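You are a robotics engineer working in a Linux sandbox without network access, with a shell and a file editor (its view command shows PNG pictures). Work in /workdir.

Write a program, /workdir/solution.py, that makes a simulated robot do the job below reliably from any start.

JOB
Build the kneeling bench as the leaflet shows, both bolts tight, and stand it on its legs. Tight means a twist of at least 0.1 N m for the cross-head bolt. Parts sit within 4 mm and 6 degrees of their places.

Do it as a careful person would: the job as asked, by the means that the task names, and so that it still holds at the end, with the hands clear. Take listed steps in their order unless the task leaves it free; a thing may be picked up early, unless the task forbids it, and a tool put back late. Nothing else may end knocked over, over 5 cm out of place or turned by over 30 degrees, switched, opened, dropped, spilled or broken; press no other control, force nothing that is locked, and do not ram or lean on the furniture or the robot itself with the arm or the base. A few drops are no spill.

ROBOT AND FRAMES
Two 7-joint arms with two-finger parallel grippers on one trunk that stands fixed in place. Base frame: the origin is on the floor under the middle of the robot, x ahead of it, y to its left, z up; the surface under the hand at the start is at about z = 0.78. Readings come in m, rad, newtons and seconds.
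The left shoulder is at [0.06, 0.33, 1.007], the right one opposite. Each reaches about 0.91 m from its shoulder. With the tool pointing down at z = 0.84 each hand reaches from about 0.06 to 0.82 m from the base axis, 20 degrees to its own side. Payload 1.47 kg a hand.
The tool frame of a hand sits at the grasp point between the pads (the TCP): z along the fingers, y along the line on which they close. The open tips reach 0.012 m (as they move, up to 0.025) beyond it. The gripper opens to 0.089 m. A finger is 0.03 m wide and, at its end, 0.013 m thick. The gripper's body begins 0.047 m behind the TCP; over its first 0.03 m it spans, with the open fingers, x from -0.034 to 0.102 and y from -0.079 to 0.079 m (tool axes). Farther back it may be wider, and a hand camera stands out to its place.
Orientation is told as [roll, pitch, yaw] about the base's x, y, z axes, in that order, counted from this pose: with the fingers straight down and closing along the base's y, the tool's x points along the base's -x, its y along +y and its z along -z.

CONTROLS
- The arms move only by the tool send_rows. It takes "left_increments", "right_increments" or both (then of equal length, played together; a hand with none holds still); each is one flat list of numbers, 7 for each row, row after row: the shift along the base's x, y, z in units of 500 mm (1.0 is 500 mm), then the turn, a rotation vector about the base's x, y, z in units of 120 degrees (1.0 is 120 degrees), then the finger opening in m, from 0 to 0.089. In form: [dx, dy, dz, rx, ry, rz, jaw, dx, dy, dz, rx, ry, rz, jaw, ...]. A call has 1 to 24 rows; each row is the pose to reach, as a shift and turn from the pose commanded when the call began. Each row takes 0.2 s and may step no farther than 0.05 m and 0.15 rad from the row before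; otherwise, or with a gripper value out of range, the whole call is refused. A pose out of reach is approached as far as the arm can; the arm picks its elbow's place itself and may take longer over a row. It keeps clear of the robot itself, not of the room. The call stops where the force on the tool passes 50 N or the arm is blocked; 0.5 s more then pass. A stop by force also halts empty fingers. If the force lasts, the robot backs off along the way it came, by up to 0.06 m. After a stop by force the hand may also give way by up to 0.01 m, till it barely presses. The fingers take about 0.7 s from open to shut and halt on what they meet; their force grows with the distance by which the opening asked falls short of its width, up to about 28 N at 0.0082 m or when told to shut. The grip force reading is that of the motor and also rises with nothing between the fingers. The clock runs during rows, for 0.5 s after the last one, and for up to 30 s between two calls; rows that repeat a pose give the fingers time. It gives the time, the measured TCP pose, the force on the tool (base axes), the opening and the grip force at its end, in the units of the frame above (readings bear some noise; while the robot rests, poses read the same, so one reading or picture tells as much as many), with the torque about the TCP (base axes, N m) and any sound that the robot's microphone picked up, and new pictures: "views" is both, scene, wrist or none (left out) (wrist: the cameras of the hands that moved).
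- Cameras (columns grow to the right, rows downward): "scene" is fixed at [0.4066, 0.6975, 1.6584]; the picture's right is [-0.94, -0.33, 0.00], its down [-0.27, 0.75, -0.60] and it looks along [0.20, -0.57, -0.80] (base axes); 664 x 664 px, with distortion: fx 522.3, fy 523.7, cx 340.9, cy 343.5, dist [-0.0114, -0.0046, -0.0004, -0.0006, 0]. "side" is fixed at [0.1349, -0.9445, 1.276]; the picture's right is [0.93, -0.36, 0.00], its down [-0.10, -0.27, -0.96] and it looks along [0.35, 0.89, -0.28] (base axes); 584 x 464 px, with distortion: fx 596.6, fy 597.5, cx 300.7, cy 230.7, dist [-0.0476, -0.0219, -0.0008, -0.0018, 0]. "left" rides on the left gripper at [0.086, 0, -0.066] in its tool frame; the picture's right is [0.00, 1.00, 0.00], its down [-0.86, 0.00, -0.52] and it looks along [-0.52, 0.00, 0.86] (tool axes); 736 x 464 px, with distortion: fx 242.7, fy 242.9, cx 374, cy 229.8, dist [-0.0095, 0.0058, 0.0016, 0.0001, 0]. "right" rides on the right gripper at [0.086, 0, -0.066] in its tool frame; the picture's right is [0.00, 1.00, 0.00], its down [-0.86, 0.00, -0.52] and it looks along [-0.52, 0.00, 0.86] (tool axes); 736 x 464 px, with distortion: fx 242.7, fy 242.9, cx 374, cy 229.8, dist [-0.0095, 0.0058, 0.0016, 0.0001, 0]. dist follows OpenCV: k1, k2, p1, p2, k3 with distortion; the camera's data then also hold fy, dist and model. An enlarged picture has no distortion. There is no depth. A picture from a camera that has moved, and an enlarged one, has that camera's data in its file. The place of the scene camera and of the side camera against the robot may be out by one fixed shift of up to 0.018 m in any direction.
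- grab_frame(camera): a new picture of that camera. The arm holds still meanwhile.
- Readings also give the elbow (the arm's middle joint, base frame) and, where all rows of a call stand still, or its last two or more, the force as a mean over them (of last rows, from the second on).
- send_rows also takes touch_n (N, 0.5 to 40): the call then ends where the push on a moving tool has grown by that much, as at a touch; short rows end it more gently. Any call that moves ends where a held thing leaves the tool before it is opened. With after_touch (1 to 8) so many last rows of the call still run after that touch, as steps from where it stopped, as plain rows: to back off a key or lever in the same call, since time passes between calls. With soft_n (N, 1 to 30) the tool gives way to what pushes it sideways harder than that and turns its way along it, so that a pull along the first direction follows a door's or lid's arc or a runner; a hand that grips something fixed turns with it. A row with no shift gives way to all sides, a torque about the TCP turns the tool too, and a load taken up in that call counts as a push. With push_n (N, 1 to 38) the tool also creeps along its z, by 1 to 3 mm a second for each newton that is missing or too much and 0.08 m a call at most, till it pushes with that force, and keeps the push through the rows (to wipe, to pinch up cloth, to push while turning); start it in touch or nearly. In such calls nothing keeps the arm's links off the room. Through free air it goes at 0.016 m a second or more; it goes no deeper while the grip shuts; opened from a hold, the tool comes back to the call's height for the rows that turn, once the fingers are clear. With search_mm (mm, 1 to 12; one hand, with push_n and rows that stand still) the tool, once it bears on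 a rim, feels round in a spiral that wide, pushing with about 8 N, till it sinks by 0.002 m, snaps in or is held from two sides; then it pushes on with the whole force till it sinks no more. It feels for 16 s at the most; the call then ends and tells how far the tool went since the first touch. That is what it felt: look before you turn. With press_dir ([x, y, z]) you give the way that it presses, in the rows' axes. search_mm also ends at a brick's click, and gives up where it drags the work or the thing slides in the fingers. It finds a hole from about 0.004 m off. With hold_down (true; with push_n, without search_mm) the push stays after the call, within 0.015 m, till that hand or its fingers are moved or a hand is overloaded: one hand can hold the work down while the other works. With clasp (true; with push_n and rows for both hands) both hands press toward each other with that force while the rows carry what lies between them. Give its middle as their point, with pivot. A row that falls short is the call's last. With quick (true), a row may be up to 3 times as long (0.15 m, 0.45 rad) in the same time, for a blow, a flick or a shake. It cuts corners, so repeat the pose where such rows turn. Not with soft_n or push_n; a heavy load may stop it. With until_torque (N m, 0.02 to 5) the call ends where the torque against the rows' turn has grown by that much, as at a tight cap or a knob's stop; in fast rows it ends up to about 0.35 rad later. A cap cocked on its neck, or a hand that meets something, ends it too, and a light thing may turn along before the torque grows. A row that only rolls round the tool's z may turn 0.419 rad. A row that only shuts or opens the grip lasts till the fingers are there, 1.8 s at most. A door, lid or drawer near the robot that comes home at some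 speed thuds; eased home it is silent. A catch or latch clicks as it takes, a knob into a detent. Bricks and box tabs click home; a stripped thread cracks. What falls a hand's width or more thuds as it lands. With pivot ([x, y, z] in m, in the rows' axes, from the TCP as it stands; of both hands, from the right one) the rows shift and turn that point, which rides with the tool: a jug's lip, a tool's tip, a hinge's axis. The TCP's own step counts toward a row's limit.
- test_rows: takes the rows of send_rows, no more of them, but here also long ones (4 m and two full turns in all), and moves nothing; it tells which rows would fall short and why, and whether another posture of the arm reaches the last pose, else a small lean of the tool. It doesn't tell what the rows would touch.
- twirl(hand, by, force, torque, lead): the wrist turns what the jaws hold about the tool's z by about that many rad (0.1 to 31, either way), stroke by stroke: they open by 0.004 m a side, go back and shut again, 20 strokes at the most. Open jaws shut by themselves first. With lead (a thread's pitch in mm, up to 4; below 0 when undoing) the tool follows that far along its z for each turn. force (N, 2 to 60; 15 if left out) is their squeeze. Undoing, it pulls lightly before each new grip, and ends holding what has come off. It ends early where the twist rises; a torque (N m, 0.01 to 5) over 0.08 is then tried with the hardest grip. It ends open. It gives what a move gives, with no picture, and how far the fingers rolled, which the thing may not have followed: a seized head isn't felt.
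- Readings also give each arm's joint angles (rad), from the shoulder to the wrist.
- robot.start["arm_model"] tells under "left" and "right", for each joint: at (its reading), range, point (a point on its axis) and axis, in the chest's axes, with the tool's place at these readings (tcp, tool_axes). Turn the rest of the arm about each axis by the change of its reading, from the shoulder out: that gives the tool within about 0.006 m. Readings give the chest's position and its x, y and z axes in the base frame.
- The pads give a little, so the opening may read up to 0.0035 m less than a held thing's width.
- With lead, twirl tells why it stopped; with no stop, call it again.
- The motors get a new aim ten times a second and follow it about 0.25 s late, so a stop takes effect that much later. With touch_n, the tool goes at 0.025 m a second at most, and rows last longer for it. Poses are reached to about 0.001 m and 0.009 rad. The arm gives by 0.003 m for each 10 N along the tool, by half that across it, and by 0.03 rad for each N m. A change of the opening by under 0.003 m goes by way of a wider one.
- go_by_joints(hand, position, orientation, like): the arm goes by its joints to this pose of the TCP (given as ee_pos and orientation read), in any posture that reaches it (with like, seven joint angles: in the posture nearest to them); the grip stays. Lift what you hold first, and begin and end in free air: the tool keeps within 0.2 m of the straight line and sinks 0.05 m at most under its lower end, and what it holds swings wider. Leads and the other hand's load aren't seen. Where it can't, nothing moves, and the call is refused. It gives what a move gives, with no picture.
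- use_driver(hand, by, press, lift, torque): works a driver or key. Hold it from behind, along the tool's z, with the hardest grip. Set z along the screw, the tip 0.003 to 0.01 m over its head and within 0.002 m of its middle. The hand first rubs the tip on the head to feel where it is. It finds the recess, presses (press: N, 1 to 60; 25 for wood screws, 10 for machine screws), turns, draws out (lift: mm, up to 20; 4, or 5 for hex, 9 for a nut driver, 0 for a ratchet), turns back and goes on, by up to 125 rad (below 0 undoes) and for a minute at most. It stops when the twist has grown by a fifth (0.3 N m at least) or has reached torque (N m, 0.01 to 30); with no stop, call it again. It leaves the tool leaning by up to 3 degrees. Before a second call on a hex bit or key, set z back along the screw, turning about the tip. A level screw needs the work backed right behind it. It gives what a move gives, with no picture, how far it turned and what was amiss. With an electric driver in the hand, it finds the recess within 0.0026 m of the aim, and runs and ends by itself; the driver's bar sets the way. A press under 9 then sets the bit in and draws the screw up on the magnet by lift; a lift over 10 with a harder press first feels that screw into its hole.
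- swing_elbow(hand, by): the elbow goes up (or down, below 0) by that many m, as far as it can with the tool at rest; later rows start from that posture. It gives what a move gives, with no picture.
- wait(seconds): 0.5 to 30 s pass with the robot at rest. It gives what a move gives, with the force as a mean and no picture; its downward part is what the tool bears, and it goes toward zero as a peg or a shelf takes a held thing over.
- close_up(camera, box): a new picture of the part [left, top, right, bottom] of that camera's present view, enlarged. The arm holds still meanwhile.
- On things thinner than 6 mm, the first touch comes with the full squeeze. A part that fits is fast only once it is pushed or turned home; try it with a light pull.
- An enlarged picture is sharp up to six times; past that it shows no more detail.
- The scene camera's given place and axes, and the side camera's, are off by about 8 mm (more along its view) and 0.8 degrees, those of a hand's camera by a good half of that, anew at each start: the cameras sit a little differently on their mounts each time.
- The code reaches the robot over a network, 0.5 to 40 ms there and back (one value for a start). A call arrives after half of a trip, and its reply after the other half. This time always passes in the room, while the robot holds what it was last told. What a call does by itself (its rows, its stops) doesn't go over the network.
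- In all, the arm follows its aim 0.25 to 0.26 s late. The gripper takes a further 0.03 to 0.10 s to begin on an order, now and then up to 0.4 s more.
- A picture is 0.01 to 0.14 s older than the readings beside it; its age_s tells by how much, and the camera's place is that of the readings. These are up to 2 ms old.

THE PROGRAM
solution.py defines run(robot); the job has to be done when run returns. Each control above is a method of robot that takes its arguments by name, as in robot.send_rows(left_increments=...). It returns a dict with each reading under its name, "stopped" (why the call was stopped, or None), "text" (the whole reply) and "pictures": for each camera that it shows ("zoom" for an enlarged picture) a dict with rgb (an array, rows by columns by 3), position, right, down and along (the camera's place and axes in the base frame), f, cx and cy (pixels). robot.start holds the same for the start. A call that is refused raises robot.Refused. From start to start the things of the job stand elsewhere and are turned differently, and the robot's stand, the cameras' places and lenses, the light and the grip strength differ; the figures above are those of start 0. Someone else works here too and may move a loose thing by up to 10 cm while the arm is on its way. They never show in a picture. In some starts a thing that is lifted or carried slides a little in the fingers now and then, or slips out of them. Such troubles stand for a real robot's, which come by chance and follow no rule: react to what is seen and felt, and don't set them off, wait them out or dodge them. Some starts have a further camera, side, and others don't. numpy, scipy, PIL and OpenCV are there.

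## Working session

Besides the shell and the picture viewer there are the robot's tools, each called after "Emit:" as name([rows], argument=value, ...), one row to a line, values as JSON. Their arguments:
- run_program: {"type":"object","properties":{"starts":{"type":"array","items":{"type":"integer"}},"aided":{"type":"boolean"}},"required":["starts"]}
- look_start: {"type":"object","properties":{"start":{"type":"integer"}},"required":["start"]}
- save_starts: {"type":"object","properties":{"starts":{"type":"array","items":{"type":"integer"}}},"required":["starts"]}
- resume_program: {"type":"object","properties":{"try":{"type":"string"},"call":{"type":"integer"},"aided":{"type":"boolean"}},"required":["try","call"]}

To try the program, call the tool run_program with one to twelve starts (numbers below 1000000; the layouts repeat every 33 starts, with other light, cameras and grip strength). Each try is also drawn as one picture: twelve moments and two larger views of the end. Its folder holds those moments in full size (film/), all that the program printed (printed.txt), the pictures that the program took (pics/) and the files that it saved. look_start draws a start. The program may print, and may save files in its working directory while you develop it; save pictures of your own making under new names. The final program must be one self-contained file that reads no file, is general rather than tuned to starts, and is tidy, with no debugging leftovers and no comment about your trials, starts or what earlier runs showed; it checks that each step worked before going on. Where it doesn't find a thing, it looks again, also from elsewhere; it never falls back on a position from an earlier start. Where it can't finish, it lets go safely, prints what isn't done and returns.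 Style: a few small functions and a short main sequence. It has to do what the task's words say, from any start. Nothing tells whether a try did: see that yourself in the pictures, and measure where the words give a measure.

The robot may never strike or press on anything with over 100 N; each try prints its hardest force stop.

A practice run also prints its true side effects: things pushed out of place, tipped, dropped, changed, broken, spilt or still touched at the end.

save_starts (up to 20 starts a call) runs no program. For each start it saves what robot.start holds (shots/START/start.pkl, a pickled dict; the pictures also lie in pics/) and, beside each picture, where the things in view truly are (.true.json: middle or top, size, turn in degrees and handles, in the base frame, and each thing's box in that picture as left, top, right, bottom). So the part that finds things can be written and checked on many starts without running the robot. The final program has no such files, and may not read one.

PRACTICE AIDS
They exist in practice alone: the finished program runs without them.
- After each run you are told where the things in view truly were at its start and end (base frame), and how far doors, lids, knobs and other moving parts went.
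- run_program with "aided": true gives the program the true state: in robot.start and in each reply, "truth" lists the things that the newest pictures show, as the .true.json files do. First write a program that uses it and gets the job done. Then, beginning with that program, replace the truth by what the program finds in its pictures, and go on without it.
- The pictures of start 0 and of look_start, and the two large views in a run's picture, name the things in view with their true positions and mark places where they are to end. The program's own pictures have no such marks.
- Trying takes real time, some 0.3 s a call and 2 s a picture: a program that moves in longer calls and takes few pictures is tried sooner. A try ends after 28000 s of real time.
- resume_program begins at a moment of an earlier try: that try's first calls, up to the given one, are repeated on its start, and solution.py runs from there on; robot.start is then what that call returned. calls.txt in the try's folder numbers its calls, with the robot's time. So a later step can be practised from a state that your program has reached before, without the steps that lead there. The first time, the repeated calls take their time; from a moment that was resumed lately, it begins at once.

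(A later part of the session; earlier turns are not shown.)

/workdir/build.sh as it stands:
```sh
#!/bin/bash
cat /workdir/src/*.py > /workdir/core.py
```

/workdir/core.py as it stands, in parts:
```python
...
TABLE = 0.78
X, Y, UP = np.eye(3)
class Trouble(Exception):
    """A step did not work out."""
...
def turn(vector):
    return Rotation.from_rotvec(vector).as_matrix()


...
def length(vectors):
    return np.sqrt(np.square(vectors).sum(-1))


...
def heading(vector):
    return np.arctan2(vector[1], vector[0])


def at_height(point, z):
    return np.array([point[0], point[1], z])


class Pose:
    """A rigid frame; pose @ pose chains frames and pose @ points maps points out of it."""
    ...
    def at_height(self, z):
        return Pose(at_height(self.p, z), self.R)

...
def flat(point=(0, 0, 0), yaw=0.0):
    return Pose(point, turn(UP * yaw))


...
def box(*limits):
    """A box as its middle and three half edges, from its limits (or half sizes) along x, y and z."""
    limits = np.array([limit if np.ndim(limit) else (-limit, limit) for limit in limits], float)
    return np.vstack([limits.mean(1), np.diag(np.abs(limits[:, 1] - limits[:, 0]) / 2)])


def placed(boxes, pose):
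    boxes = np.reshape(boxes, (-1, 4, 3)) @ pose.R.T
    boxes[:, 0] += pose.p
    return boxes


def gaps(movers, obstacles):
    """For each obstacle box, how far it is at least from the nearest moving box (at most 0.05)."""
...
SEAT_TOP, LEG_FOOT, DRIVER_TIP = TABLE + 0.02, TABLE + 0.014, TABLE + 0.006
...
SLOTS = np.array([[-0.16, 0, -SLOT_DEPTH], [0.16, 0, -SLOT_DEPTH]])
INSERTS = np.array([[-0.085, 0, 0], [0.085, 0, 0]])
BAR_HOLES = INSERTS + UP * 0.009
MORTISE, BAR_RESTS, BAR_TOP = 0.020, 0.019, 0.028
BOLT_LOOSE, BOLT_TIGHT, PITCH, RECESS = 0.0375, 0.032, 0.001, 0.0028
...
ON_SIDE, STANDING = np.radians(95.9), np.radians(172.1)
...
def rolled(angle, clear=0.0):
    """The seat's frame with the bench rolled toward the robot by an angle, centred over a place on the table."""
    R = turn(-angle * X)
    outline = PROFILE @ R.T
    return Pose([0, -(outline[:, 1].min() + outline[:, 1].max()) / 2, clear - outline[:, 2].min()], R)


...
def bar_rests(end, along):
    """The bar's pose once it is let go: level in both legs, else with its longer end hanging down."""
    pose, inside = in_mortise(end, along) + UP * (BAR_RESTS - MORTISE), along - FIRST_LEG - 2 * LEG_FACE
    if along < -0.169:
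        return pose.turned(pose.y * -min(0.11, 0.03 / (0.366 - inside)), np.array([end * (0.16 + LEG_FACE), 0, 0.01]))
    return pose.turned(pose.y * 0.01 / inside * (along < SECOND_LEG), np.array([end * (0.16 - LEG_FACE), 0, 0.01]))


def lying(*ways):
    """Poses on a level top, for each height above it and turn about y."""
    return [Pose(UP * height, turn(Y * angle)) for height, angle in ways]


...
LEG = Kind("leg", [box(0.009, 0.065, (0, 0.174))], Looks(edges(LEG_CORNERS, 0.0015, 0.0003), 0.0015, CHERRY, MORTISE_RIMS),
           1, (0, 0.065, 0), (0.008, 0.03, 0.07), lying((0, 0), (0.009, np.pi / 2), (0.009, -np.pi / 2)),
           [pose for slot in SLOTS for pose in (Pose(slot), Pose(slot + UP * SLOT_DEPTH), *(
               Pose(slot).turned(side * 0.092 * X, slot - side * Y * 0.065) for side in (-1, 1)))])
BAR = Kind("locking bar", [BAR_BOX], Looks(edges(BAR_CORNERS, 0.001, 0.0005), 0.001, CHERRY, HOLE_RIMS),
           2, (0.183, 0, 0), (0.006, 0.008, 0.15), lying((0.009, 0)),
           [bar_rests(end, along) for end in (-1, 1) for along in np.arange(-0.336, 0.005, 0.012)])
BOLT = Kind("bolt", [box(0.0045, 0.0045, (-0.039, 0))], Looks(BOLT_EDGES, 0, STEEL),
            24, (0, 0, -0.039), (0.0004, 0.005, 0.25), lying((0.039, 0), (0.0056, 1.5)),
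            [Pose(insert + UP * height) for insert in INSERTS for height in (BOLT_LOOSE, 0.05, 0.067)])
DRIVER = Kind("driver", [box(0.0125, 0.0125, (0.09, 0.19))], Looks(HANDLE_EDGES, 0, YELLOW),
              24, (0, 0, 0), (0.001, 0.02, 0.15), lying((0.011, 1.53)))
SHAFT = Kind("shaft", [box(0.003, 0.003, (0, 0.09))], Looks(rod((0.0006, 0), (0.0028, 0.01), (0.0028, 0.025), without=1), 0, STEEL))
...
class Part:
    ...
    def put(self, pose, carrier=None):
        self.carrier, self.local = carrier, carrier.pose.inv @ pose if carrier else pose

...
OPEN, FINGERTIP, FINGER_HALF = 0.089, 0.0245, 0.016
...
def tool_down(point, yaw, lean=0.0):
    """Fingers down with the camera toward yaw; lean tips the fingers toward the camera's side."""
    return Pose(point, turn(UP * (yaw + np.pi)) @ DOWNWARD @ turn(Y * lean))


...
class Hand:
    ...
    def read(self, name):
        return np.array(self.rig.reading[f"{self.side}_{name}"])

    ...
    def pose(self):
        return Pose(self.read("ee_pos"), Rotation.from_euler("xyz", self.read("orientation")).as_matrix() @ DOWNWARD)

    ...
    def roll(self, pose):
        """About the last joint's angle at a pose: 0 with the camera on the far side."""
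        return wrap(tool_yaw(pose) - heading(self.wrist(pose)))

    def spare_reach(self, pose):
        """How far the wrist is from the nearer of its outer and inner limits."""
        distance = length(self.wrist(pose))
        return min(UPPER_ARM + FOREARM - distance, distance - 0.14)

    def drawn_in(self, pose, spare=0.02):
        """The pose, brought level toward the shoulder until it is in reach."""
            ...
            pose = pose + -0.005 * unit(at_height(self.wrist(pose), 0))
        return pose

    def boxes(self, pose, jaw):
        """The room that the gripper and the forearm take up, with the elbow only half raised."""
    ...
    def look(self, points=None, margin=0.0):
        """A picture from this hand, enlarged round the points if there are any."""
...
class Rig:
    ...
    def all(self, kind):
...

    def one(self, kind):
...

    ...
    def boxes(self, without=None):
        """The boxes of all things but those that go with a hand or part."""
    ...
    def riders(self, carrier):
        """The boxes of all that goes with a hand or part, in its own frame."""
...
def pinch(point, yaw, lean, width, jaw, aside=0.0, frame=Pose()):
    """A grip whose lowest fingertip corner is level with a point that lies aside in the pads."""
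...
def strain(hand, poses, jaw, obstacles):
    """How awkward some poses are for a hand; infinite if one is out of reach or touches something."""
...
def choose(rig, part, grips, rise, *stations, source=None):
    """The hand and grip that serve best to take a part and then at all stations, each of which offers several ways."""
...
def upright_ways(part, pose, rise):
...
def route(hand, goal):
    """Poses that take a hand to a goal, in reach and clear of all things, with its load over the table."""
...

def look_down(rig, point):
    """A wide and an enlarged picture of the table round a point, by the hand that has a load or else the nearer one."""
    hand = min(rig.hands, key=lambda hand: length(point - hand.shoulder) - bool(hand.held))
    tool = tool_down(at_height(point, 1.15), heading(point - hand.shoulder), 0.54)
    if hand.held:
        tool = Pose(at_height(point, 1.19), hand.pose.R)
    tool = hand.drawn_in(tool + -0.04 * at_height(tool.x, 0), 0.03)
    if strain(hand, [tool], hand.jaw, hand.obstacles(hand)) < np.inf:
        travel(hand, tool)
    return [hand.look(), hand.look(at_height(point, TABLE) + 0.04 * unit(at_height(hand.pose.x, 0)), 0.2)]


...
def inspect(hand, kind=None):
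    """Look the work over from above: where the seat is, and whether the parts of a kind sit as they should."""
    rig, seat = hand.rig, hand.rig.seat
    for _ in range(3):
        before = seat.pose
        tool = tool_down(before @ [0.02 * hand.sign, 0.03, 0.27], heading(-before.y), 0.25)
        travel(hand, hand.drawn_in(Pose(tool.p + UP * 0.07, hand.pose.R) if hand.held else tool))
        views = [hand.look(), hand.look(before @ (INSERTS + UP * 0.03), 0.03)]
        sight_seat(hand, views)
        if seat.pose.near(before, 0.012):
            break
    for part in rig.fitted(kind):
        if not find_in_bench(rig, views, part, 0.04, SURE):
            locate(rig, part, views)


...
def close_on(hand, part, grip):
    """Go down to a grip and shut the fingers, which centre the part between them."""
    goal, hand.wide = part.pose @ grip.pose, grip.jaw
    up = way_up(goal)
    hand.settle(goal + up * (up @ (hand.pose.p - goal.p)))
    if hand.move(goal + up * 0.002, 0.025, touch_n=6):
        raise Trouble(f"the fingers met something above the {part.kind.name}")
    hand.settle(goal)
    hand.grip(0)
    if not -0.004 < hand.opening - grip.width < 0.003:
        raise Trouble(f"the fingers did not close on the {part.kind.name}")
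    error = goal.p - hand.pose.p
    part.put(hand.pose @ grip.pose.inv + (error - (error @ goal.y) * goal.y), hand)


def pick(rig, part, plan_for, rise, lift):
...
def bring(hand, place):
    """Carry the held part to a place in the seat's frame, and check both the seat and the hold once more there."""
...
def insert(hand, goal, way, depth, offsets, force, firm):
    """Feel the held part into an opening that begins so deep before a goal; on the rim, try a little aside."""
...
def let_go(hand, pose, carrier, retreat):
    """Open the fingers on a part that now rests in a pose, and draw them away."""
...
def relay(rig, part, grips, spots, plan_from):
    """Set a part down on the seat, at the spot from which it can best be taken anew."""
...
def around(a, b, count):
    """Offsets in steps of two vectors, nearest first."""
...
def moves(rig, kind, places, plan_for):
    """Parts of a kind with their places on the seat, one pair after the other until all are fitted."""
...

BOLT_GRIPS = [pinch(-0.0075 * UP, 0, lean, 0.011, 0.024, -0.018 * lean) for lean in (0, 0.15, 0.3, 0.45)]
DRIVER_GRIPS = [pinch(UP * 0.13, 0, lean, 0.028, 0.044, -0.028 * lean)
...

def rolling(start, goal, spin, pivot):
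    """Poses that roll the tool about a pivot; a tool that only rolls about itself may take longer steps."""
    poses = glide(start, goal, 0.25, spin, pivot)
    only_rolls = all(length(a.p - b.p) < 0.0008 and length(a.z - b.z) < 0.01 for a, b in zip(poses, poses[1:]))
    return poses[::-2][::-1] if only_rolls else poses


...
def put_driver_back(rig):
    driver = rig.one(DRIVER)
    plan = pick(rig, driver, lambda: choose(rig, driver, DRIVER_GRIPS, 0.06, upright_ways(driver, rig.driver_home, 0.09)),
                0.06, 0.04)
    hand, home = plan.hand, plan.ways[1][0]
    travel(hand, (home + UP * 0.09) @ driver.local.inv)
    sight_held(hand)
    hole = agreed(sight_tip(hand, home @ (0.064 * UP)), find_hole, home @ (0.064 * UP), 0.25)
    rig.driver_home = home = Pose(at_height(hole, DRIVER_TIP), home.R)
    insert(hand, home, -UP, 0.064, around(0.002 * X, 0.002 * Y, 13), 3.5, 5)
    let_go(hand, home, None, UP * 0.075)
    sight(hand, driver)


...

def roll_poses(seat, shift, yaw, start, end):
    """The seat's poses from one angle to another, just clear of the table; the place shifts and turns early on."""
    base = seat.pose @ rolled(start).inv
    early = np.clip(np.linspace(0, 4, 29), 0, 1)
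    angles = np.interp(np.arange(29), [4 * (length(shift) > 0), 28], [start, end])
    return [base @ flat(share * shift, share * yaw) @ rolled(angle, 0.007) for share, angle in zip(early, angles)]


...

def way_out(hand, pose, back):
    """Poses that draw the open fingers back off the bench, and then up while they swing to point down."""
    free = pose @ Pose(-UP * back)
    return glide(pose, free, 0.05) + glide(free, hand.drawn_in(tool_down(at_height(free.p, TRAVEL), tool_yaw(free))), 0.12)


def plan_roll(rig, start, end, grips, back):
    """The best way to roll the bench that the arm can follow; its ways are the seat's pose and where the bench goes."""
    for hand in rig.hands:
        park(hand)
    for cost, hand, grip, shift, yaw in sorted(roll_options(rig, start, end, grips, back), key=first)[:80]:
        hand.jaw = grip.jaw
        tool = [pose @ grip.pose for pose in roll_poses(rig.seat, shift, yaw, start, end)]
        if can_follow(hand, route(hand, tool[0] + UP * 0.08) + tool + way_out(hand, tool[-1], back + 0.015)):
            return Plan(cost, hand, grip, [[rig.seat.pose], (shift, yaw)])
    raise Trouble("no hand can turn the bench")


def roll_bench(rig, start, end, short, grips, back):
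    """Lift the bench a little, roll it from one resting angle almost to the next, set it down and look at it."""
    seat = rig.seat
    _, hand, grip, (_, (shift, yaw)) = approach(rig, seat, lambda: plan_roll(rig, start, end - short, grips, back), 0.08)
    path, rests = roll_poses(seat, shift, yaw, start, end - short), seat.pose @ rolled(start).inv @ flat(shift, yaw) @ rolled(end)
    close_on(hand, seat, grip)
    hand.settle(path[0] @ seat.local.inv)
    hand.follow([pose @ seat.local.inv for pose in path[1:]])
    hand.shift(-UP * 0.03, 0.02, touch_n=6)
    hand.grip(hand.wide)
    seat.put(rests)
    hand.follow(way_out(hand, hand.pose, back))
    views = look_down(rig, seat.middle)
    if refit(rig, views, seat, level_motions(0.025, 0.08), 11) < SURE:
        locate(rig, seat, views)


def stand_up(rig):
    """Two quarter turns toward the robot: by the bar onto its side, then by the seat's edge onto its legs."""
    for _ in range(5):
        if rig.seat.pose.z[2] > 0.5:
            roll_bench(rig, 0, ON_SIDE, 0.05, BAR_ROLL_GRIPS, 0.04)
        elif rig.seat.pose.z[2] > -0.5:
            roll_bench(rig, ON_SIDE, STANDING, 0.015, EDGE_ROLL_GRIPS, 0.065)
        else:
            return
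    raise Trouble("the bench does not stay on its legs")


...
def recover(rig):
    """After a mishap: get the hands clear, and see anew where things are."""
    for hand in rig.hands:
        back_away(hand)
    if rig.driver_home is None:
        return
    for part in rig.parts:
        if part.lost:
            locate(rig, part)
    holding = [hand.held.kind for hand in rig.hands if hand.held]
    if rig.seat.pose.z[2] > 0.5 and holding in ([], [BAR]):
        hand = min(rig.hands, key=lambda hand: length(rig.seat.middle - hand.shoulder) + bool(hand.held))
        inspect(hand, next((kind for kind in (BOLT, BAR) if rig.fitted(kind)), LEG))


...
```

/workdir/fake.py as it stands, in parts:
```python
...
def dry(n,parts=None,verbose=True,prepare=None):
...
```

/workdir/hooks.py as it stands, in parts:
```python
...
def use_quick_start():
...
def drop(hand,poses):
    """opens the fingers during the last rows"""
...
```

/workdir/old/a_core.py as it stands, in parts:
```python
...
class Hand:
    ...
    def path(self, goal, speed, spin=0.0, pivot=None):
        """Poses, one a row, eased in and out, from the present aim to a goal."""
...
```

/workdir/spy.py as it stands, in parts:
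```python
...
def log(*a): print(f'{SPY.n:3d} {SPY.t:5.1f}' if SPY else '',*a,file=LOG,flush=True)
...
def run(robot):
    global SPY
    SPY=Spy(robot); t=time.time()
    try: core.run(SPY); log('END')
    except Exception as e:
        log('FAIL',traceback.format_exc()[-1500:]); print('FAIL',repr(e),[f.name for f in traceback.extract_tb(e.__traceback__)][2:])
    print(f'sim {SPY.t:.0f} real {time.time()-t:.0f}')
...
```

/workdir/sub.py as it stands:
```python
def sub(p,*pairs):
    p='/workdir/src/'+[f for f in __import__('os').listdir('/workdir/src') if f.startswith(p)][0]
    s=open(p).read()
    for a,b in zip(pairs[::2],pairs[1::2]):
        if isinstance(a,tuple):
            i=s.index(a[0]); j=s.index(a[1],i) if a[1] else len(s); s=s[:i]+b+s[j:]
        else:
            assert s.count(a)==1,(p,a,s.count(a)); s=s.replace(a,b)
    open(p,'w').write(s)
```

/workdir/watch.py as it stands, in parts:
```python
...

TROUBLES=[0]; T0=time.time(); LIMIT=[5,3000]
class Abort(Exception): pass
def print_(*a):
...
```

```bash
cd /workdir && cp -r src old/src_2335 && python - <<'E'
from sub import sub
sub('b',"lying((0.011, 1.53)))","lying((0.009, 1.535)))",
 "for height in (BOLT_LOOSE, 0.05, 0.067)])","for height in (BOLT_TIGHT, 0.035, BOLT_LOOSE, 0.05, 0.067)])")
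sub('f',
('def look_down(rig, point):','    if strain(hand, [tool]'),
'''def keeps_its_turn(hand):
    """Whether a hand has a load and sees the table as it is, so that it need not swing the load to look."""
    return hand.held is not None and (hand.pose @ hand.mount).z[2] < -0.6


def look_down(rig, point):
    """A wide and an enlarged picture of the table round a point, by the hand that has a load or else the nearer one."""
    hand = min(rig.hands, key=lambda hand: length(point - hand.shoulder) - bool(hand.held))
    tool = tool_down(at_height(point, 1.15), heading(point - hand.shoulder), 0.54)
    if keeps_its_turn(hand):
        tool = Pose(at_height(point, 1.19), hand.pose.R)
    tool = hand.drawn_in(tool + -0.04 * at_height(tool.x, 0), 0.03)
''',
"hand.pose.R) if hand.held else tool))","hand.pose.R) if keeps_its_turn(hand) else tool))",
)
sub('g',
('BOLT_GRIPS = ','def rolling'),
'''def lying_grips(height, below, leans, width, jaw):
    """Grips for a round thing that lies flat: the fingers slant toward its tip, with one corner just below its axis."""
    return [pinch(-below * UP, yaw, way * lean, width, jaw, -way * FINGER_HALF, Pose(UP * height, turn(-Y * np.pi / 2)))
            for lean in leans for yaw, way in ((np.pi, 1), (0, -1))]


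BOLT_GRIPS = [pinch(-0.0075 * UP, 0, lean, 0.011, 0.024, -0.018 * lean) for lean in (0, 0.15, 0.3, 0.45)]
LYING_BOLT_GRIPS = lying_grips(-0.0025, 0.0037, (0.57, 0.78, 1.0), 0.011, 0.022)
DRIVER_GRIPS = [pinch(UP * 0.13, 0, lean, 0.028, 0.044, -0.028 * lean)
                for lean in (0, 0.15, 0.3, 0.45, -0.3, -0.45, -0.6, -0.7)]
LYING_DRIVER_GRIPS = lying_grips(0.15, 0.011, (0.4, 0.65, 0.9), 0.028, 0.044)
TWIST = 0.2


def plan_bolt(rig, bolt, hole, source=None):
    """How to take a bolt to its hole; a slanting grip ends short, and the bolt slides down the rest of the way."""
    grips = BOLT_GRIPS if (source or bolt.pose).z[2] > 0.9 else LYING_BOLT_GRIPS
    for short in (0, 0.013, 0.018, 0.022):
        plan = choose(rig, bolt, grips, 0.05, upright_ways(bolt, rig.seat.pose @ Pose(hole + UP * short), 0.05), source=source)
        if plan.hand:
            break
    return plan


def set_bolts(rig):
    """Both bolts go through the bar's holes onto the inserts; one that lies awkwardly is first laid on the seat."""
    seat = rig.seat
    holes = [at_height(hole, BOLT_LOOSE) for hole in rig.one(BAR).local @ BAR_HOLES]
    for bolt, hole in moves(rig, BOLT, holes, functools.partial(plan_bolt, rig)):
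        if plan_bolt(rig, bolt, hole).hand is None:
            relay(rig, bolt, lying_grips(-0.0025, 0.0037, (-0.6, -0.3, 0.3), 0.011, 0.022),
                  [flat([0, 0.05, 0], yaw) @ BOLT.rests[1] for yaw in (0, np.pi / 2, np.pi)],
                  functools.partial(plan_bolt, rig, bolt, hole))
        plan = pick(rig, bolt, lambda: plan_bolt(rig, bolt, hole), 0.05, 0.03)
        hand, place = plan.hand, seat.pose.inv @ plan.ways[1][0]
        bring(hand, place.at_height(BOLT_LOOSE + 0.04))
        insert(hand, seat.pose @ place, -UP, BAR_TOP + 0.039 - place.p[2], around(0.0008 * X, 0.0008 * Y, 13), 2.5, 4)
        let_go(hand, seat.pose @ place.at_height(BOLT_LOOSE), seat, UP * 0.05)
        inspect(hand, BOLT)


''',
'''    plan = pick(rig, driver, lambda: choose(rig, driver, DRIVER_GRIPS, 0.06, upright_ways(driver, rig.driver_home, 0.09)),
                0.06, 0.04)
''',
'''    grips = lambda: DRIVER_GRIPS if driver.pose.z[2] > 0.9 else LYING_DRIVER_GRIPS
    plan = pick(rig, driver, lambda: choose(rig, driver, grips(), 0.06, upright_ways(driver, rig.driver_home, 0.09)), 0.06, 0.04)
''',
'''    if not -0.004 < hand.opening - grip.width < 0.003:
''','''    if not -0.004 < hand.opening - grip.width < 0.003:
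        part.lost = True
''',
('def roll_poses','def way_out'),
'''def roll_angle(seat):
    return np.arctan2(-seat.pose.y[2], seat.pose.z[2])


def ground(seat):
    """The place on the table over which the bench is centred."""
    return flat(at_height((seat.pose @ rolled(roll_angle(seat)).inv).p, TABLE), heading(seat.pose.x))


def roll_poses(seat, shift, yaw, end):
    """The seat's poses as it rolls on to an angle, just clear of the table; the place shifts and turns early on."""
    early = np.clip(np.linspace(0, 4, 29), 0, 1)
    angles = np.interp(np.arange(29), [4 * (length(shift) > 0), 28], [roll_angle(seat), end])
    return [ground(seat) @ flat(share * shift, share * yaw) @ rolled(angle, 0.007) for share, angle in zip(early, angles)]


def roll_options(rig, end, grips, back):
    """Ways to roll the bench on to an angle that touch nothing: cost, hand, grip and where it goes."""
    bench, others = rig.riders(rig.seat), rig.boxes(rig.seat)[1:]
    for along, across, yaw in itertools.product((0, 0.04, -0.04, 0.07), (0, -0.02, -0.04, 0.02), (0, 0.15, -0.15)):
        shift = np.array([along, across, 0])
        poses = roll_poses(rig.seat, shift, yaw, end)[::4]
        free = gaps(np.concatenate([placed(bench, pose) for pose in poses[1:]]), others)
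        if free.min() < 0.004:
            continue
        for hand, grip in itertools.product(rig.hands, grips):
            tool = [pose @ grip.pose for pose in poses]
            tool += [tool[0] + UP * 0.08, tool[-1] @ Pose(-UP * back)]
            reach = min(hand.spare_reach(pose) for pose in tool)
            room = gaps(np.concatenate([hand.boxes(pose, 0.05) for pose in tool]), others)
            if reach > 0.005 and room.min() > 0.004:
                cost = grip.cost + (0.03 / reach) ** 2 + np.sum((0.01 / free) ** 2) + (hand.roll(tool[0]) / 2.3) ** 4
                yield cost + 12 * length(shift) + 100 * max(across, 0) + 5 * abs(yaw), hand, grip, shift, yaw


''',
"def plan_roll(rig, start, end, grips, back):","def plan_roll(rig, end, grips, back):",
"roll_options(rig, start, end, grips, back), key","roll_options(rig, end, grips, back), key",
"in roll_poses(rig.seat, shift, yaw, start, end)]","in roll_poses(rig.seat, shift, yaw, end)]",
"def roll_bench(rig, start, end, short, grips, back):","def roll_bench(rig, end, short, grips, back):",
"roll it from one resting angle almost to the next,","roll it almost to its next resting angle,",
"plan_roll(rig, start, end - short, grips, back)","plan_roll(rig, end - short, grips, back)",
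"roll_poses(seat, shift, yaw, start, end - short), seat.pose @ rolled(start).inv @ flat(shift, yaw) @ rolled(end)","roll_poses(seat, shift, yaw, end - short), ground(seat) @ flat(shift, yaw) @ rolled(end)",
"roll_bench(rig, 0, ON_SIDE,","roll_bench(rig, ON_SIDE,",
"roll_bench(rig, ON_SIDE, STANDING,","roll_bench(rig, STANDING,",
)
sub('h',"if rig.seat.pose.z[2] > 0.5 and holding in ([], [BAR]):","if len(rig.tight) < 2 and holding in ([], [BAR]):")
E
./build.sh; export OMP_NUM_THREADS=1; python fake.py 3 19 & python fake.py 6 12; wait
```

```text
6 ok t=449 calls=230 cpu=12 
3 ok t=452 calls=229 cpu=13 
19 ok t=426 calls=216 cpu=12 
12 ok t=451 calls=229 cpu=14 
```

```bash
cd /workdir && export OMP_NUM_THREADS=1 && cat > t_fall.py <<'E'
import fake,core,sys,numpy as np
from core import *
ALL=core.STEPS
def built(rig,bolts=False):
    s=rig.seat
    for l,slot in zip(rig.all(LEG),SLOTS): l.put(s.pose@Pose(slot),s)
    rig.one(BAR).put(s.pose@bar_rests(-1,0),s)
    if bolts:
        for b,i in zip(rig.all(BOLT),INSERTS): b.put(s.pose@Pose(i+UP*BOLT_TIGHT),s)
def scatter(rig,part,rnd,a,b,spread=.05):
    boxes=rig.boxes(part)
    for _ in range(3000):
        p=a+(b-a)*rnd.uniform()+rnd.normal(size=3)*spread; top=rnd.choice([TABLE,SEAT_TOP,TABLE+.03]); rest=part.kind.rests[-1 if part.kind is not LEG else rnd.integers(1,3)]
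        pose=flat(at_height(p,top),rnd.uniform(0,7))@rest; pose=pose+at_height(p-pose@part.kind.boxes[0][0],0)
        g=gaps(placed(part.kind.boxes,pose),boxes); c=at_height(pose@part.kind.boxes[0][0],top-.004)
        if g.min()>-.002 and gaps(placed(box(.001,.001,.001),Pose(c)),boxes).min()<0 and (rig.seat.pose.inv@c)[1]<.08: part.put(pose); return (rig.seat.pose.inv@part.middle).round(2),round(heading(pose.z),1)
what=sys.argv[1]
for n in map(int,sys.argv[2:]):
    rnd=np.random.default_rng(n); info=[]
    def prepare(rig):
        s=rig.seat
        if what=='bolt':
            built(rig); b=rig.all(BOLT)[0]; info.append(scatter(rig,b,rnd,b.pose.p,s.pose.p)); fake.STEPS=(None,ALL[3])
        if what=='driver':
            built(rig,True); rig.tight=rig.all(BOLT); b=rig.one(DRIVER); info.append(scatter(rig,b,rnd,b.pose.p,s.pose.p)); fake.STEPS=(None,ALL[4])
        if what=='leg':
            b=rig.all(LEG)[0]; info.append(scatter(rig,b,rnd,b.pose.p,s.pose.p)); fake.STEPS=(None,ALL[1])
        if what=='bar':
            built(rig); b=rig.one(BAR); info.append(scatter(rig,b,rnd,s.pose@[.3,-.1,0],s.pose@[-.3,-.1,0],.08)); fake.STEPS=(None,ALL[2])
        if what=='bench':
            built(rig,True); s.put(flat(at_height(s.pose@[0,-.04,0],TABLE),heading(s.pose.x))@rolled(.21)); fake.STEPS=(None,ALL[5])
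        print(*info,end=' ')
    fake.dry(n%33,verbose=2,prepare=prepare)
E
(python t_fall.py bolt 0 1 2 3 4 5 6 7 8 9 10 11 > /tmp/a.txt 2>&1 &  python t_fall.py driver 0 1 2 3 4 5 6 7 8 9 10 11 > /tmp/b.txt 2>&1; wait; cat /tmp/a.txt /tmp/b.txt | cut -c1-260)
```

```text
(array([ 0.05, -0.15,  0.01]), np.float64(-0.6)) 0 ok t=118 calls=63 cpu=9 bol:l ln0.23 r-0.2 s85 | bol:r ln0.50 r0.8 s252 | bol:l ln0.00 r-0.0 s151
(array([ 0.09, -0.11, -0.02]), np.float64(3.0)) 1 FAIL Trouble('no hand can get at the bolt')['set_bolts', 'relay', 'pick', 'approach'] t=2 calls=2 cpu=5 
(array([ 0.14, -0.19, -0.02]), np.float64(0.7)) 2 FAIL Trouble('no hand can get at the bolt')['set_bolts', 'relay', 'pick', 'approach'] t=2 calls=2 cpu=3 
(array([ 0.14, -0.15,  0.01]), np.float64(2.0)) 3 ok t=80 calls=43 cpu=7 bol:l ln0.71 r-1.1 s190 | bol:l ln0.15 r0.2 s54
(array([0.09, 0.01, 0.  ]), np.float64(2.6)) 4 FAIL Trouble('no hand can get at the bolt')['set_bolts', 'relay', 'pick', 'approach'] t=2 calls=2 cpu=5 
(array([0.04, 0.02, 0.  ]), np.float64(-0.0)) 5 FAIL Trouble('no hand can get at the bolt')['set_bolts', 'relay', 'pick', 'approach'] t=1 calls=2 cpu=5 
(array([0.09, 0.03, 0.  ]), np.float64(-0.0)) 6 FAIL Trouble('no hand can get at the bolt')['set_bolts', 'relay', 'pick', 'approach'] t=1 calls=2 cpu=5 
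(array([-0.09, -0.21, -0.02]), np.float64(2.1)) 7 ok t=73 calls=41 cpu=6 bol:l ln0.71 r-0.6 s180 | bol:l ln0.30 r0.1 s36
(array([ 0.07, -0.06,  0.  ]), np.float64(2.7)) 8 ok t=98 calls=55 cpu=11 bol:l ln0.23 r0.3 s144 | bol:l ln0.50 r-0.8 s92 | bol:l ln0.00 r0.3 s112
(array([-0.06, -0.03,  0.  ]), np.float64(0.1)) 9 ok t=72 calls=40 cpu=4 bol:l ln0.93 r-2.7 s26 | bol:l ln0.00 r0.6 s63
(array([ 0.14, -0.27,  0.01]), np.float64(-0.4)) 10 FAIL Trouble('no hand can get at the bolt')['set_bolts', 'relay', 'pick', 'approach'] t=2 calls=2 cpu=3 
(array([ 0.  , -0.11, -0.02]), np.float64(2.6)) 11 FAIL Trouble('no hand can get at the bolt')['set_bolts', 'relay', 'pick', 'approach'] t=2 calls=2 cpu=5 
(array([ 0.33, -0.02, -0.01]), np.float64(-0.5)) 0 ok t=60 calls=30 cpu=1 dri:l ln0.61 r-0.5 s157
(array([ 0.07, -0.04,  0.01]), np.float64(-1.5)) 1 FAIL Trouble('no hand can get at the driver')['tighten', 'put_driver_back', 'pick', 'approach'] t=2 calls=2 cpu=0 
(array([ 0.27, -0.08, -0.01]), np.float64(0.5)) 2 FAIL Trouble('no hand can get at the driver')['tighten', 'put_driver_back', 'pick', 'approach'] t=2 calls=2 cpu=0 
(array([ 0.39,  0.01, -0.01]), np.float64(3.0)) 3 FAIL Trouble('no hand can get at the driver')['tighten', 'put_driver_back', 'pick', 'approach'] t=1 calls=2 cpu=0 
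(array([0.21, 0.04, 0.01]), np.float64(0.3)) 4 FAIL Trouble('no hand can get at the driver')['tighten', 'put_driver_back', 'pick', 'approach'] t=2 calls=2 cpu=0 
(array([ 0.08, -0.05,  0.01]), np.float64(2.0)) 5 FAIL Trouble('no hand can get at the driver')['tighten', 'put_driver_back', 'pick', 'approach'] t=1 calls=2 cpu=0 
(array([ 0.27, -0.03, -0.01]), np.float64(-2.8)) 6 FAIL Trouble('no hand can get at the driver')['tighten', 'put_driver_back', 'pick', 'approach'] t=1 calls=2 cpu=0 
(array([0.02, 0.06, 0.01]), np.float64(1.1)) 7 FAIL Trouble('no hand can get at the driver')['tighten', 'put_driver_back', 'pick', 'approach'] t=1 calls=2 cpu=0 
(array([ 0.27, -0.06, -0.01]), np.float64(1.9)) 8 FAIL Trouble('no hand can get at the driver')['tighten', 'put_driver_back', 'pick', 'approach'] t=1 calls=2 cpu=0 
(array([0.1 , 0.06, 0.01]), np.float64(0.9)) 9 FAIL Trouble('no hand can get at the driver')['tighten', 'put_driver_back', 'pick', 'approach'] t=1 calls=2 cpu=0 
(array([ 0.25, -0.11, -0.01]), np.float64(1.8)) 10 FAIL Trouble('no hand can get at the driver')['tighten', 'put_driver_back', 'pick', 'approach'] t=2 calls=2 cpu=0 
(array([ 0.29, -0.04, -0.01]), np.float64(-3.0)) 11 FAIL Trouble('no hand can get at the driver')['tighten', 'put_driver_back', 'pick', 'approach'] t=2 calls=2 cpu=0 
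```

```bash
cd /workdir && export OMP_NUM_THREADS=1 && python - <<'E'
import re
s=open('t_fall.py').read()
s=s.replace("        print(*info,end=' ')","""        print(*info,end=' ')
        if what=='driver':
            G=LYING_DRIVER_GRIPS
            print('pick',''.join(str(int(choose(rig,b,[g],.06).hand is not None)) for g in G),'put',''.join(str(int(choose(rig,b,[g],.06,upright_ways(b,rig.driver_home,.09),source=rig.driver_home).hand is not None)) for g in G),'top',''.join(str(int(choose(rig,b,[g],.06).hand is not None)) for g in lying_grips(.15,.011,(.01,-.3,-.6),.028,.04)),end=' ')""")
open('t_fall.py','w').write(s)
E
(python t_fall.py driver 0 1 2 3 4 5 6 7 8 9  > /tmp/a.txt 2>&1 &  python t_fall.py driver 10 11 12 13 14 15 16 17 18 19 > /tmp/b.txt 2>&1; wait; cat /tmp/a.txt /tmp/b.txt | cut -c1-110)
```

```text
(array([ 0.33, -0.02, -0.01]), np.float64(-0.5)) pick 001100 put 111111 top 000000 0 ok t=60 calls=30 cpu=2 dr
(array([ 0.07, -0.04,  0.01]), np.float64(-1.5)) pick 000000 put 111111 top 000000 1 FAIL Trouble('no hand can
(array([ 0.27, -0.08, -0.01]), np.float64(0.5)) pick 000000 put 111111 top 110100 2 FAIL Trouble('no hand can 
(array([ 0.39,  0.01, -0.01]), np.float64(3.0)) pick 000000 put 111111 top 000000 3 FAIL Trouble('no hand can 
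(array([0.21, 0.04, 0.01]), np.float64(0.3)) pick 000000 put 111111 top 000000 4 FAIL Trouble('no hand can get
(array([ 0.08, -0.05,  0.01]), np.float64(2.0)) pick 000000 put 111111 top 000000 5 FAIL Trouble('no hand can 
(array([ 0.27, -0.03, -0.01]), np.float64(-2.8)) pick 000000 put 111111 top 000000 6 FAIL Trouble('no hand can
(array([0.02, 0.06, 0.01]), np.float64(1.1)) pick 000000 put 111111 top 111111 7 FAIL Trouble('no hand can get
(array([ 0.27, -0.06, -0.01]), np.float64(1.9)) pick 000000 put 111111 top 100000 8 FAIL Trouble('no hand can 
(array([0.1 , 0.06, 0.01]), np.float64(0.9)) pick 000000 put 111111 top 001011 9 FAIL Trouble('no hand can get
(array([ 0.25, -0.11, -0.01]), np.float64(1.8)) pick 000000 put 111111 top 101101 10 FAIL Trouble('no hand can
(array([ 0.29, -0.04, -0.01]), np.float64(-3.0)) pick 000000 put 111111 top 000000 11 FAIL Trouble('no hand ca
(array([ 0.3 , -0.02, -0.01]), np.float64(0.9)) pick 000000 put 111111 top 000000 12 FAIL Trouble('no hand can
(array([ 0.15, -0.14, -0.01]), np.float64(2.4)) pick 000000 put 111111 top 111101 13 FAIL Trouble('no hand can
(array([ 0.29, -0.01, -0.01]), np.float64(1.7)) pick 000000 put 111111 top 010000 14 FAIL Trouble('no hand can
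(array([ 0.04, -0.08,  0.01]), np.float64(1.0)) pick 111110 put 111111 top 111101 15 ok t=58 calls=29 cpu=1 dr
(array([ 0.08, -0.06,  0.01]), np.float64(1.3)) pick 000000 put 111111 top 101001 16 FAIL Trouble('no hand can
(array([ 0.05, -0.07,  0.01]), np.float64(-2.3)) pick 111000 put 111111 top 111111 17 ok t=58 calls=30 cpu=2 d
(array([ 0.1 , -0.05,  0.01]), np.float64(-1.1)) pick 000000 put 111111 top 000000 18 FAIL Trouble('no hand ca
(array([ 0.27,  0.05, -0.01]), np.float64(-2.7)) pick 000000 put 111111 top 000000 19 FAIL Trouble('no hand ca
```

```bash
cd /workdir && export OMP_NUM_THREADS=1 && python - <<'E'
from sub import sub
sub('g',"LYING_DRIVER_GRIPS = lying_grips(0.15, 0.011, (0.4, 0.65, 0.9), 0.028, 0.044)",
"LYING_DRIVER_GRIPS = [grip for height in (0.13, 0.165) for grip in lying_grips(height, 0.009, (0.3, 0.6, 0.9), 0.028, 0.038)]",
"(0.57, 0.78, 1.0), 0.011, 0.022)","(0.57, 0.78, 1.0), 0.011, 0.018)","(-0.6, -0.3, 0.3), 0.011, 0.022)","(-0.6, -0.3, 0.3), 0.011, 0.018)")
E
./build.sh; (python t_fall.py leg 0 1 2 3 4 5 6 7 8 9  > /tmp/a.txt 2>&1 &  (python t_fall.py bar 10 11 12 13 14 15 16 17 18 19; python t_fall.py bench 5 6 7 8 ) > /tmp/b.txt 2>&1; wait; cat /tmp/a.txt /tmp/b.txt | cut -c1-250)
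```

```text
(array([ 0.06, -0.16,  0.02]), np.float64(0.4)) 0 ok t=132 calls=70 cpu=3 leg:l ln0.79 r-1.1 s208 | leg:r ln1.12 r-1.0 s97 | leg:l ln0.15 r-2.4 s58
(array([0.05, 0.02, 0.01]), np.float64(-3.0)) 1 ok t=137 calls=71 cpu=4 leg:r ln0.79 r1.6 s117 | leg:r ln1.42 r2.1 s87 | leg:r ln0.00 r-0.4 s198
(array([0.11, 0.02, 0.01]), np.float64(2.1)) 2 ok t=139 calls=72 cpu=3 leg:r ln0.79 r-0.5 s132 | leg:l ln1.42 r-1.4 s77 | leg:r ln0.00 r-0.6 s107
(array([ 0.17, -0.  ,  0.01]), np.float64(1.5)) 3 ok t=130 calls=69 cpu=9 leg:r ln0.79 r-1.4 s239 | leg:l ln1.42 r0.0 s53 | leg:l ln0.00 r0.3 s131
(array([0.09, 0.  , 0.01]), np.float64(-0.5)) 4 ok t=135 calls=70 cpu=3 leg:r ln0.79 r0.2 s220 | leg:l ln1.12 r-1.3 s173 | leg:l ln0.15 r0.3 s46
/workdir/core.py:450: UserWarning: Gimbal lock detected. Setting third angle to zero since it is not possible to uniquely determine all angles.
  reply = self.rig.call("send_rows", **self.rows(poses[:count]), **options)
(array([0.03, 0.02, 0.01]), np.float64(-0.7)) 5 ok t=136 calls=72 cpu=3 leg:r ln0.79 r-0.3 s144 | leg:l ln1.57 r1.6 s142 | leg:l ln0.00 r0.5 s97
(array([0.04, 0.01, 0.01]), np.float64(-0.2)) 6 ok t=132 calls=71 cpu=4 leg:r ln0.79 r0.3 s137 | leg:l ln1.57 r1.5 s116 | leg:l ln0.00 r0.5 s134
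(array([0.08, 0.05, 0.01]), np.float64(-1.4)) 7 ok t=136 calls=71 cpu=2 leg:r ln0.79 r-1.1 s157 | leg:l ln1.12 r-1.1 s194 | leg:l ln0.00 r-0.0 s79
(array([ 0.04, -0.04,  0.01]), np.float64(1.5)) 8 ok t=134 calls=71 cpu=3 leg:r ln0.79 r-1.3 s143 | leg:l ln1.42 r-1.2 s78 | leg:l ln0.00 r0.6 s113
(array([-0.01, -0.02,  0.01]), np.float64(1.4)) 9 ok t=133 calls=71 cpu=3 leg:r ln0.79 r-0.7 s73 | leg:l ln1.57 r1.2 s90 | leg:l ln0.00 r0.3 s81
(array([-0.03, -0.19,  0.02]), np.float64(0.0)) 10 ok t=154 calls=77 cpu=5 loc:l ln0.20 r2.7 s40 | loc:r ln0.18 r1.6 s190 | loc:r ln0.05 r0.8 s188 | loc:r ln0.00 r0.8 s163
(array([-0.26, -0.16, -0.01]), np.float64(0.0)) 11 ok t=111 calls=58 cpu=1 loc:r ln0.18 r-0.3 s74 | loc:r ln0.05 r0.6 s193 | loc:r ln0.00 r0.5 s162
(array([-0.12,  0.  ,  0.01]), np.float64(0.0)) 12 ok t=115 calls=59 cpu=2 loc:r ln0.18 r-0.5 s213 | loc:r ln0.05 r0.7 s211 | loc:r ln0.00 r0.6 s239
(array([ 0.05, -0.24,  0.02]), np.float64(0.0)) 13 ok t=117 calls=60 cpu=2 loc:r ln0.18 r2.4 s27 | loc:r ln0.05 r0.8 s168 | loc:r ln0.00 r0.7 s141
(array([ 0.1 , -0.2 ,  0.02]), np.float64(0.0)) 14 ok t=160 calls=78 cpu=6 loc:l ln0.20 r1.0 s163 | loc:r ln0.18 r1.4 s174 | loc:r ln0.05 r1.0 s163 | loc:l ln0.00 r-0.7 s236
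(array([0.09, 0.04, 0.01]), np.float64(0.0)) 15 ok t=132 calls=66 cpu=4 loc:r ln0.18 r2.1 s188 | loc:r ln0.05 r0.9 s186 | loc:l ln0.00 r-0.6 s186
(array([ 0.33, -0.1 , -0.01]), np.float64(0.0)) 16 ok t=161 calls=78 cpu=7 loc:l ln0.20 r-0.0 s91 | loc:r ln0.18 r2.0 s203 | loc:r ln0.05 r0.8 s160 | loc:r ln0.00 r0.7 s133
(array([-0.04, -0.2 ,  0.02]), np.float64(0.0)) 17 ok t=123 calls=62 cpu=2 loc:r ln0.18 r-0.5 s111 | loc:r ln0.05 r1.3 s73 | loc:l ln0.00 r-0.4 s159
(array([ 0.33, -0.07, -0.01]), np.float64(0.0)) 18 ok t=156 calls=78 cpu=5 loc:r ln0.20 r-1.2 s103 | loc:r ln0.18 r1.7 s135 | loc:r ln0.05 r1.2 s192 | loc:l ln0.00 r-0.6 s214
(array([ 0.02, -0.16,  0.02]), np.float64(0.0)) 19 ok t=143 calls=73 cpu=4 loc:r ln0.20 r0.1 s206 | loc:r ln0.18 r1.4 s159 | loc:r ln0.05 r0.9 s146 | loc:r ln0.00 r0.8 s170
 5 ok t=110 calls=51 cpu=1 sea:r ln0.21 r0.7 s236 | sea:r ln0.10 r0.8 s153
 6 ok t=115 calls=52 cpu=1 sea:r ln0.21 r0.6 s228 | sea:r ln0.10 r0.9 s188
 7 ok t=111 calls=48 cpu=1 sea:r ln0.21 r0.7 s152 | sea:r ln0.27 r0.9 s127
 8 ok t=114 calls=52 cpu=1 sea:r ln0.21 r0.7 s227 | sea:r ln0.10 r0.6 s167
```

```bash
cd /workdir && cat >> hooks.py <<'E'
def force_drop(kind,share,place=None):
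    old=core.bring; done=[]
    def bring(hand,where):
        if hand.held.kind is kind and not done:
            done.append(1); seat=hand.rig.seat
            goal=seat.pose@(where if place is None else Pose(place,where.R))@hand.held.local.inv
            poses=route(hand,goal); drop(hand,poses[:max(3,round(len(poses)*share))])
            raise Trouble('forced drop')
        return old(hand,where)
    core.bring=bring
E
cat > solution.py <<'E'
import sys; sys.path.insert(0,'/workdir')
import hooks
hooks.use_quick_start()
F={3:(hooks.BOLT,1,(0.02,0.052,0.05)),12:(hooks.BOLT,.6),13:(hooks.LEG,.85)}
if hooks.START in F: hooks.force_drop(*F[hooks.START])
from spy import run
E
sed -i 's/^class Abort(Exception): pass/class Abort(BaseException): pass/; s/LIMIT=\[5,3000\]/LIMIT=[6,3000]/' watch.py
sed -i 's/^    except Exception as e:\n        log(.FAIL/XX/' spy.py; python - <<'E'
s=open('/workdir/spy.py').read()
s=s.replace("    except Exception as e:\n        log('FAIL'","    except BaseException as e:\n        log('FAIL'")
open('/workdir/spy.py','w').write(s)
E
grep -n "BaseException" spy.py watch.py; python -c "import solution"; df -h /workdir | tail -1
```

```text
spy.py:65:    except BaseException as e:
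watch.py:50:class Abort(BaseException): pass
/dev/vda        252G  7.0G   75G   9% /
```

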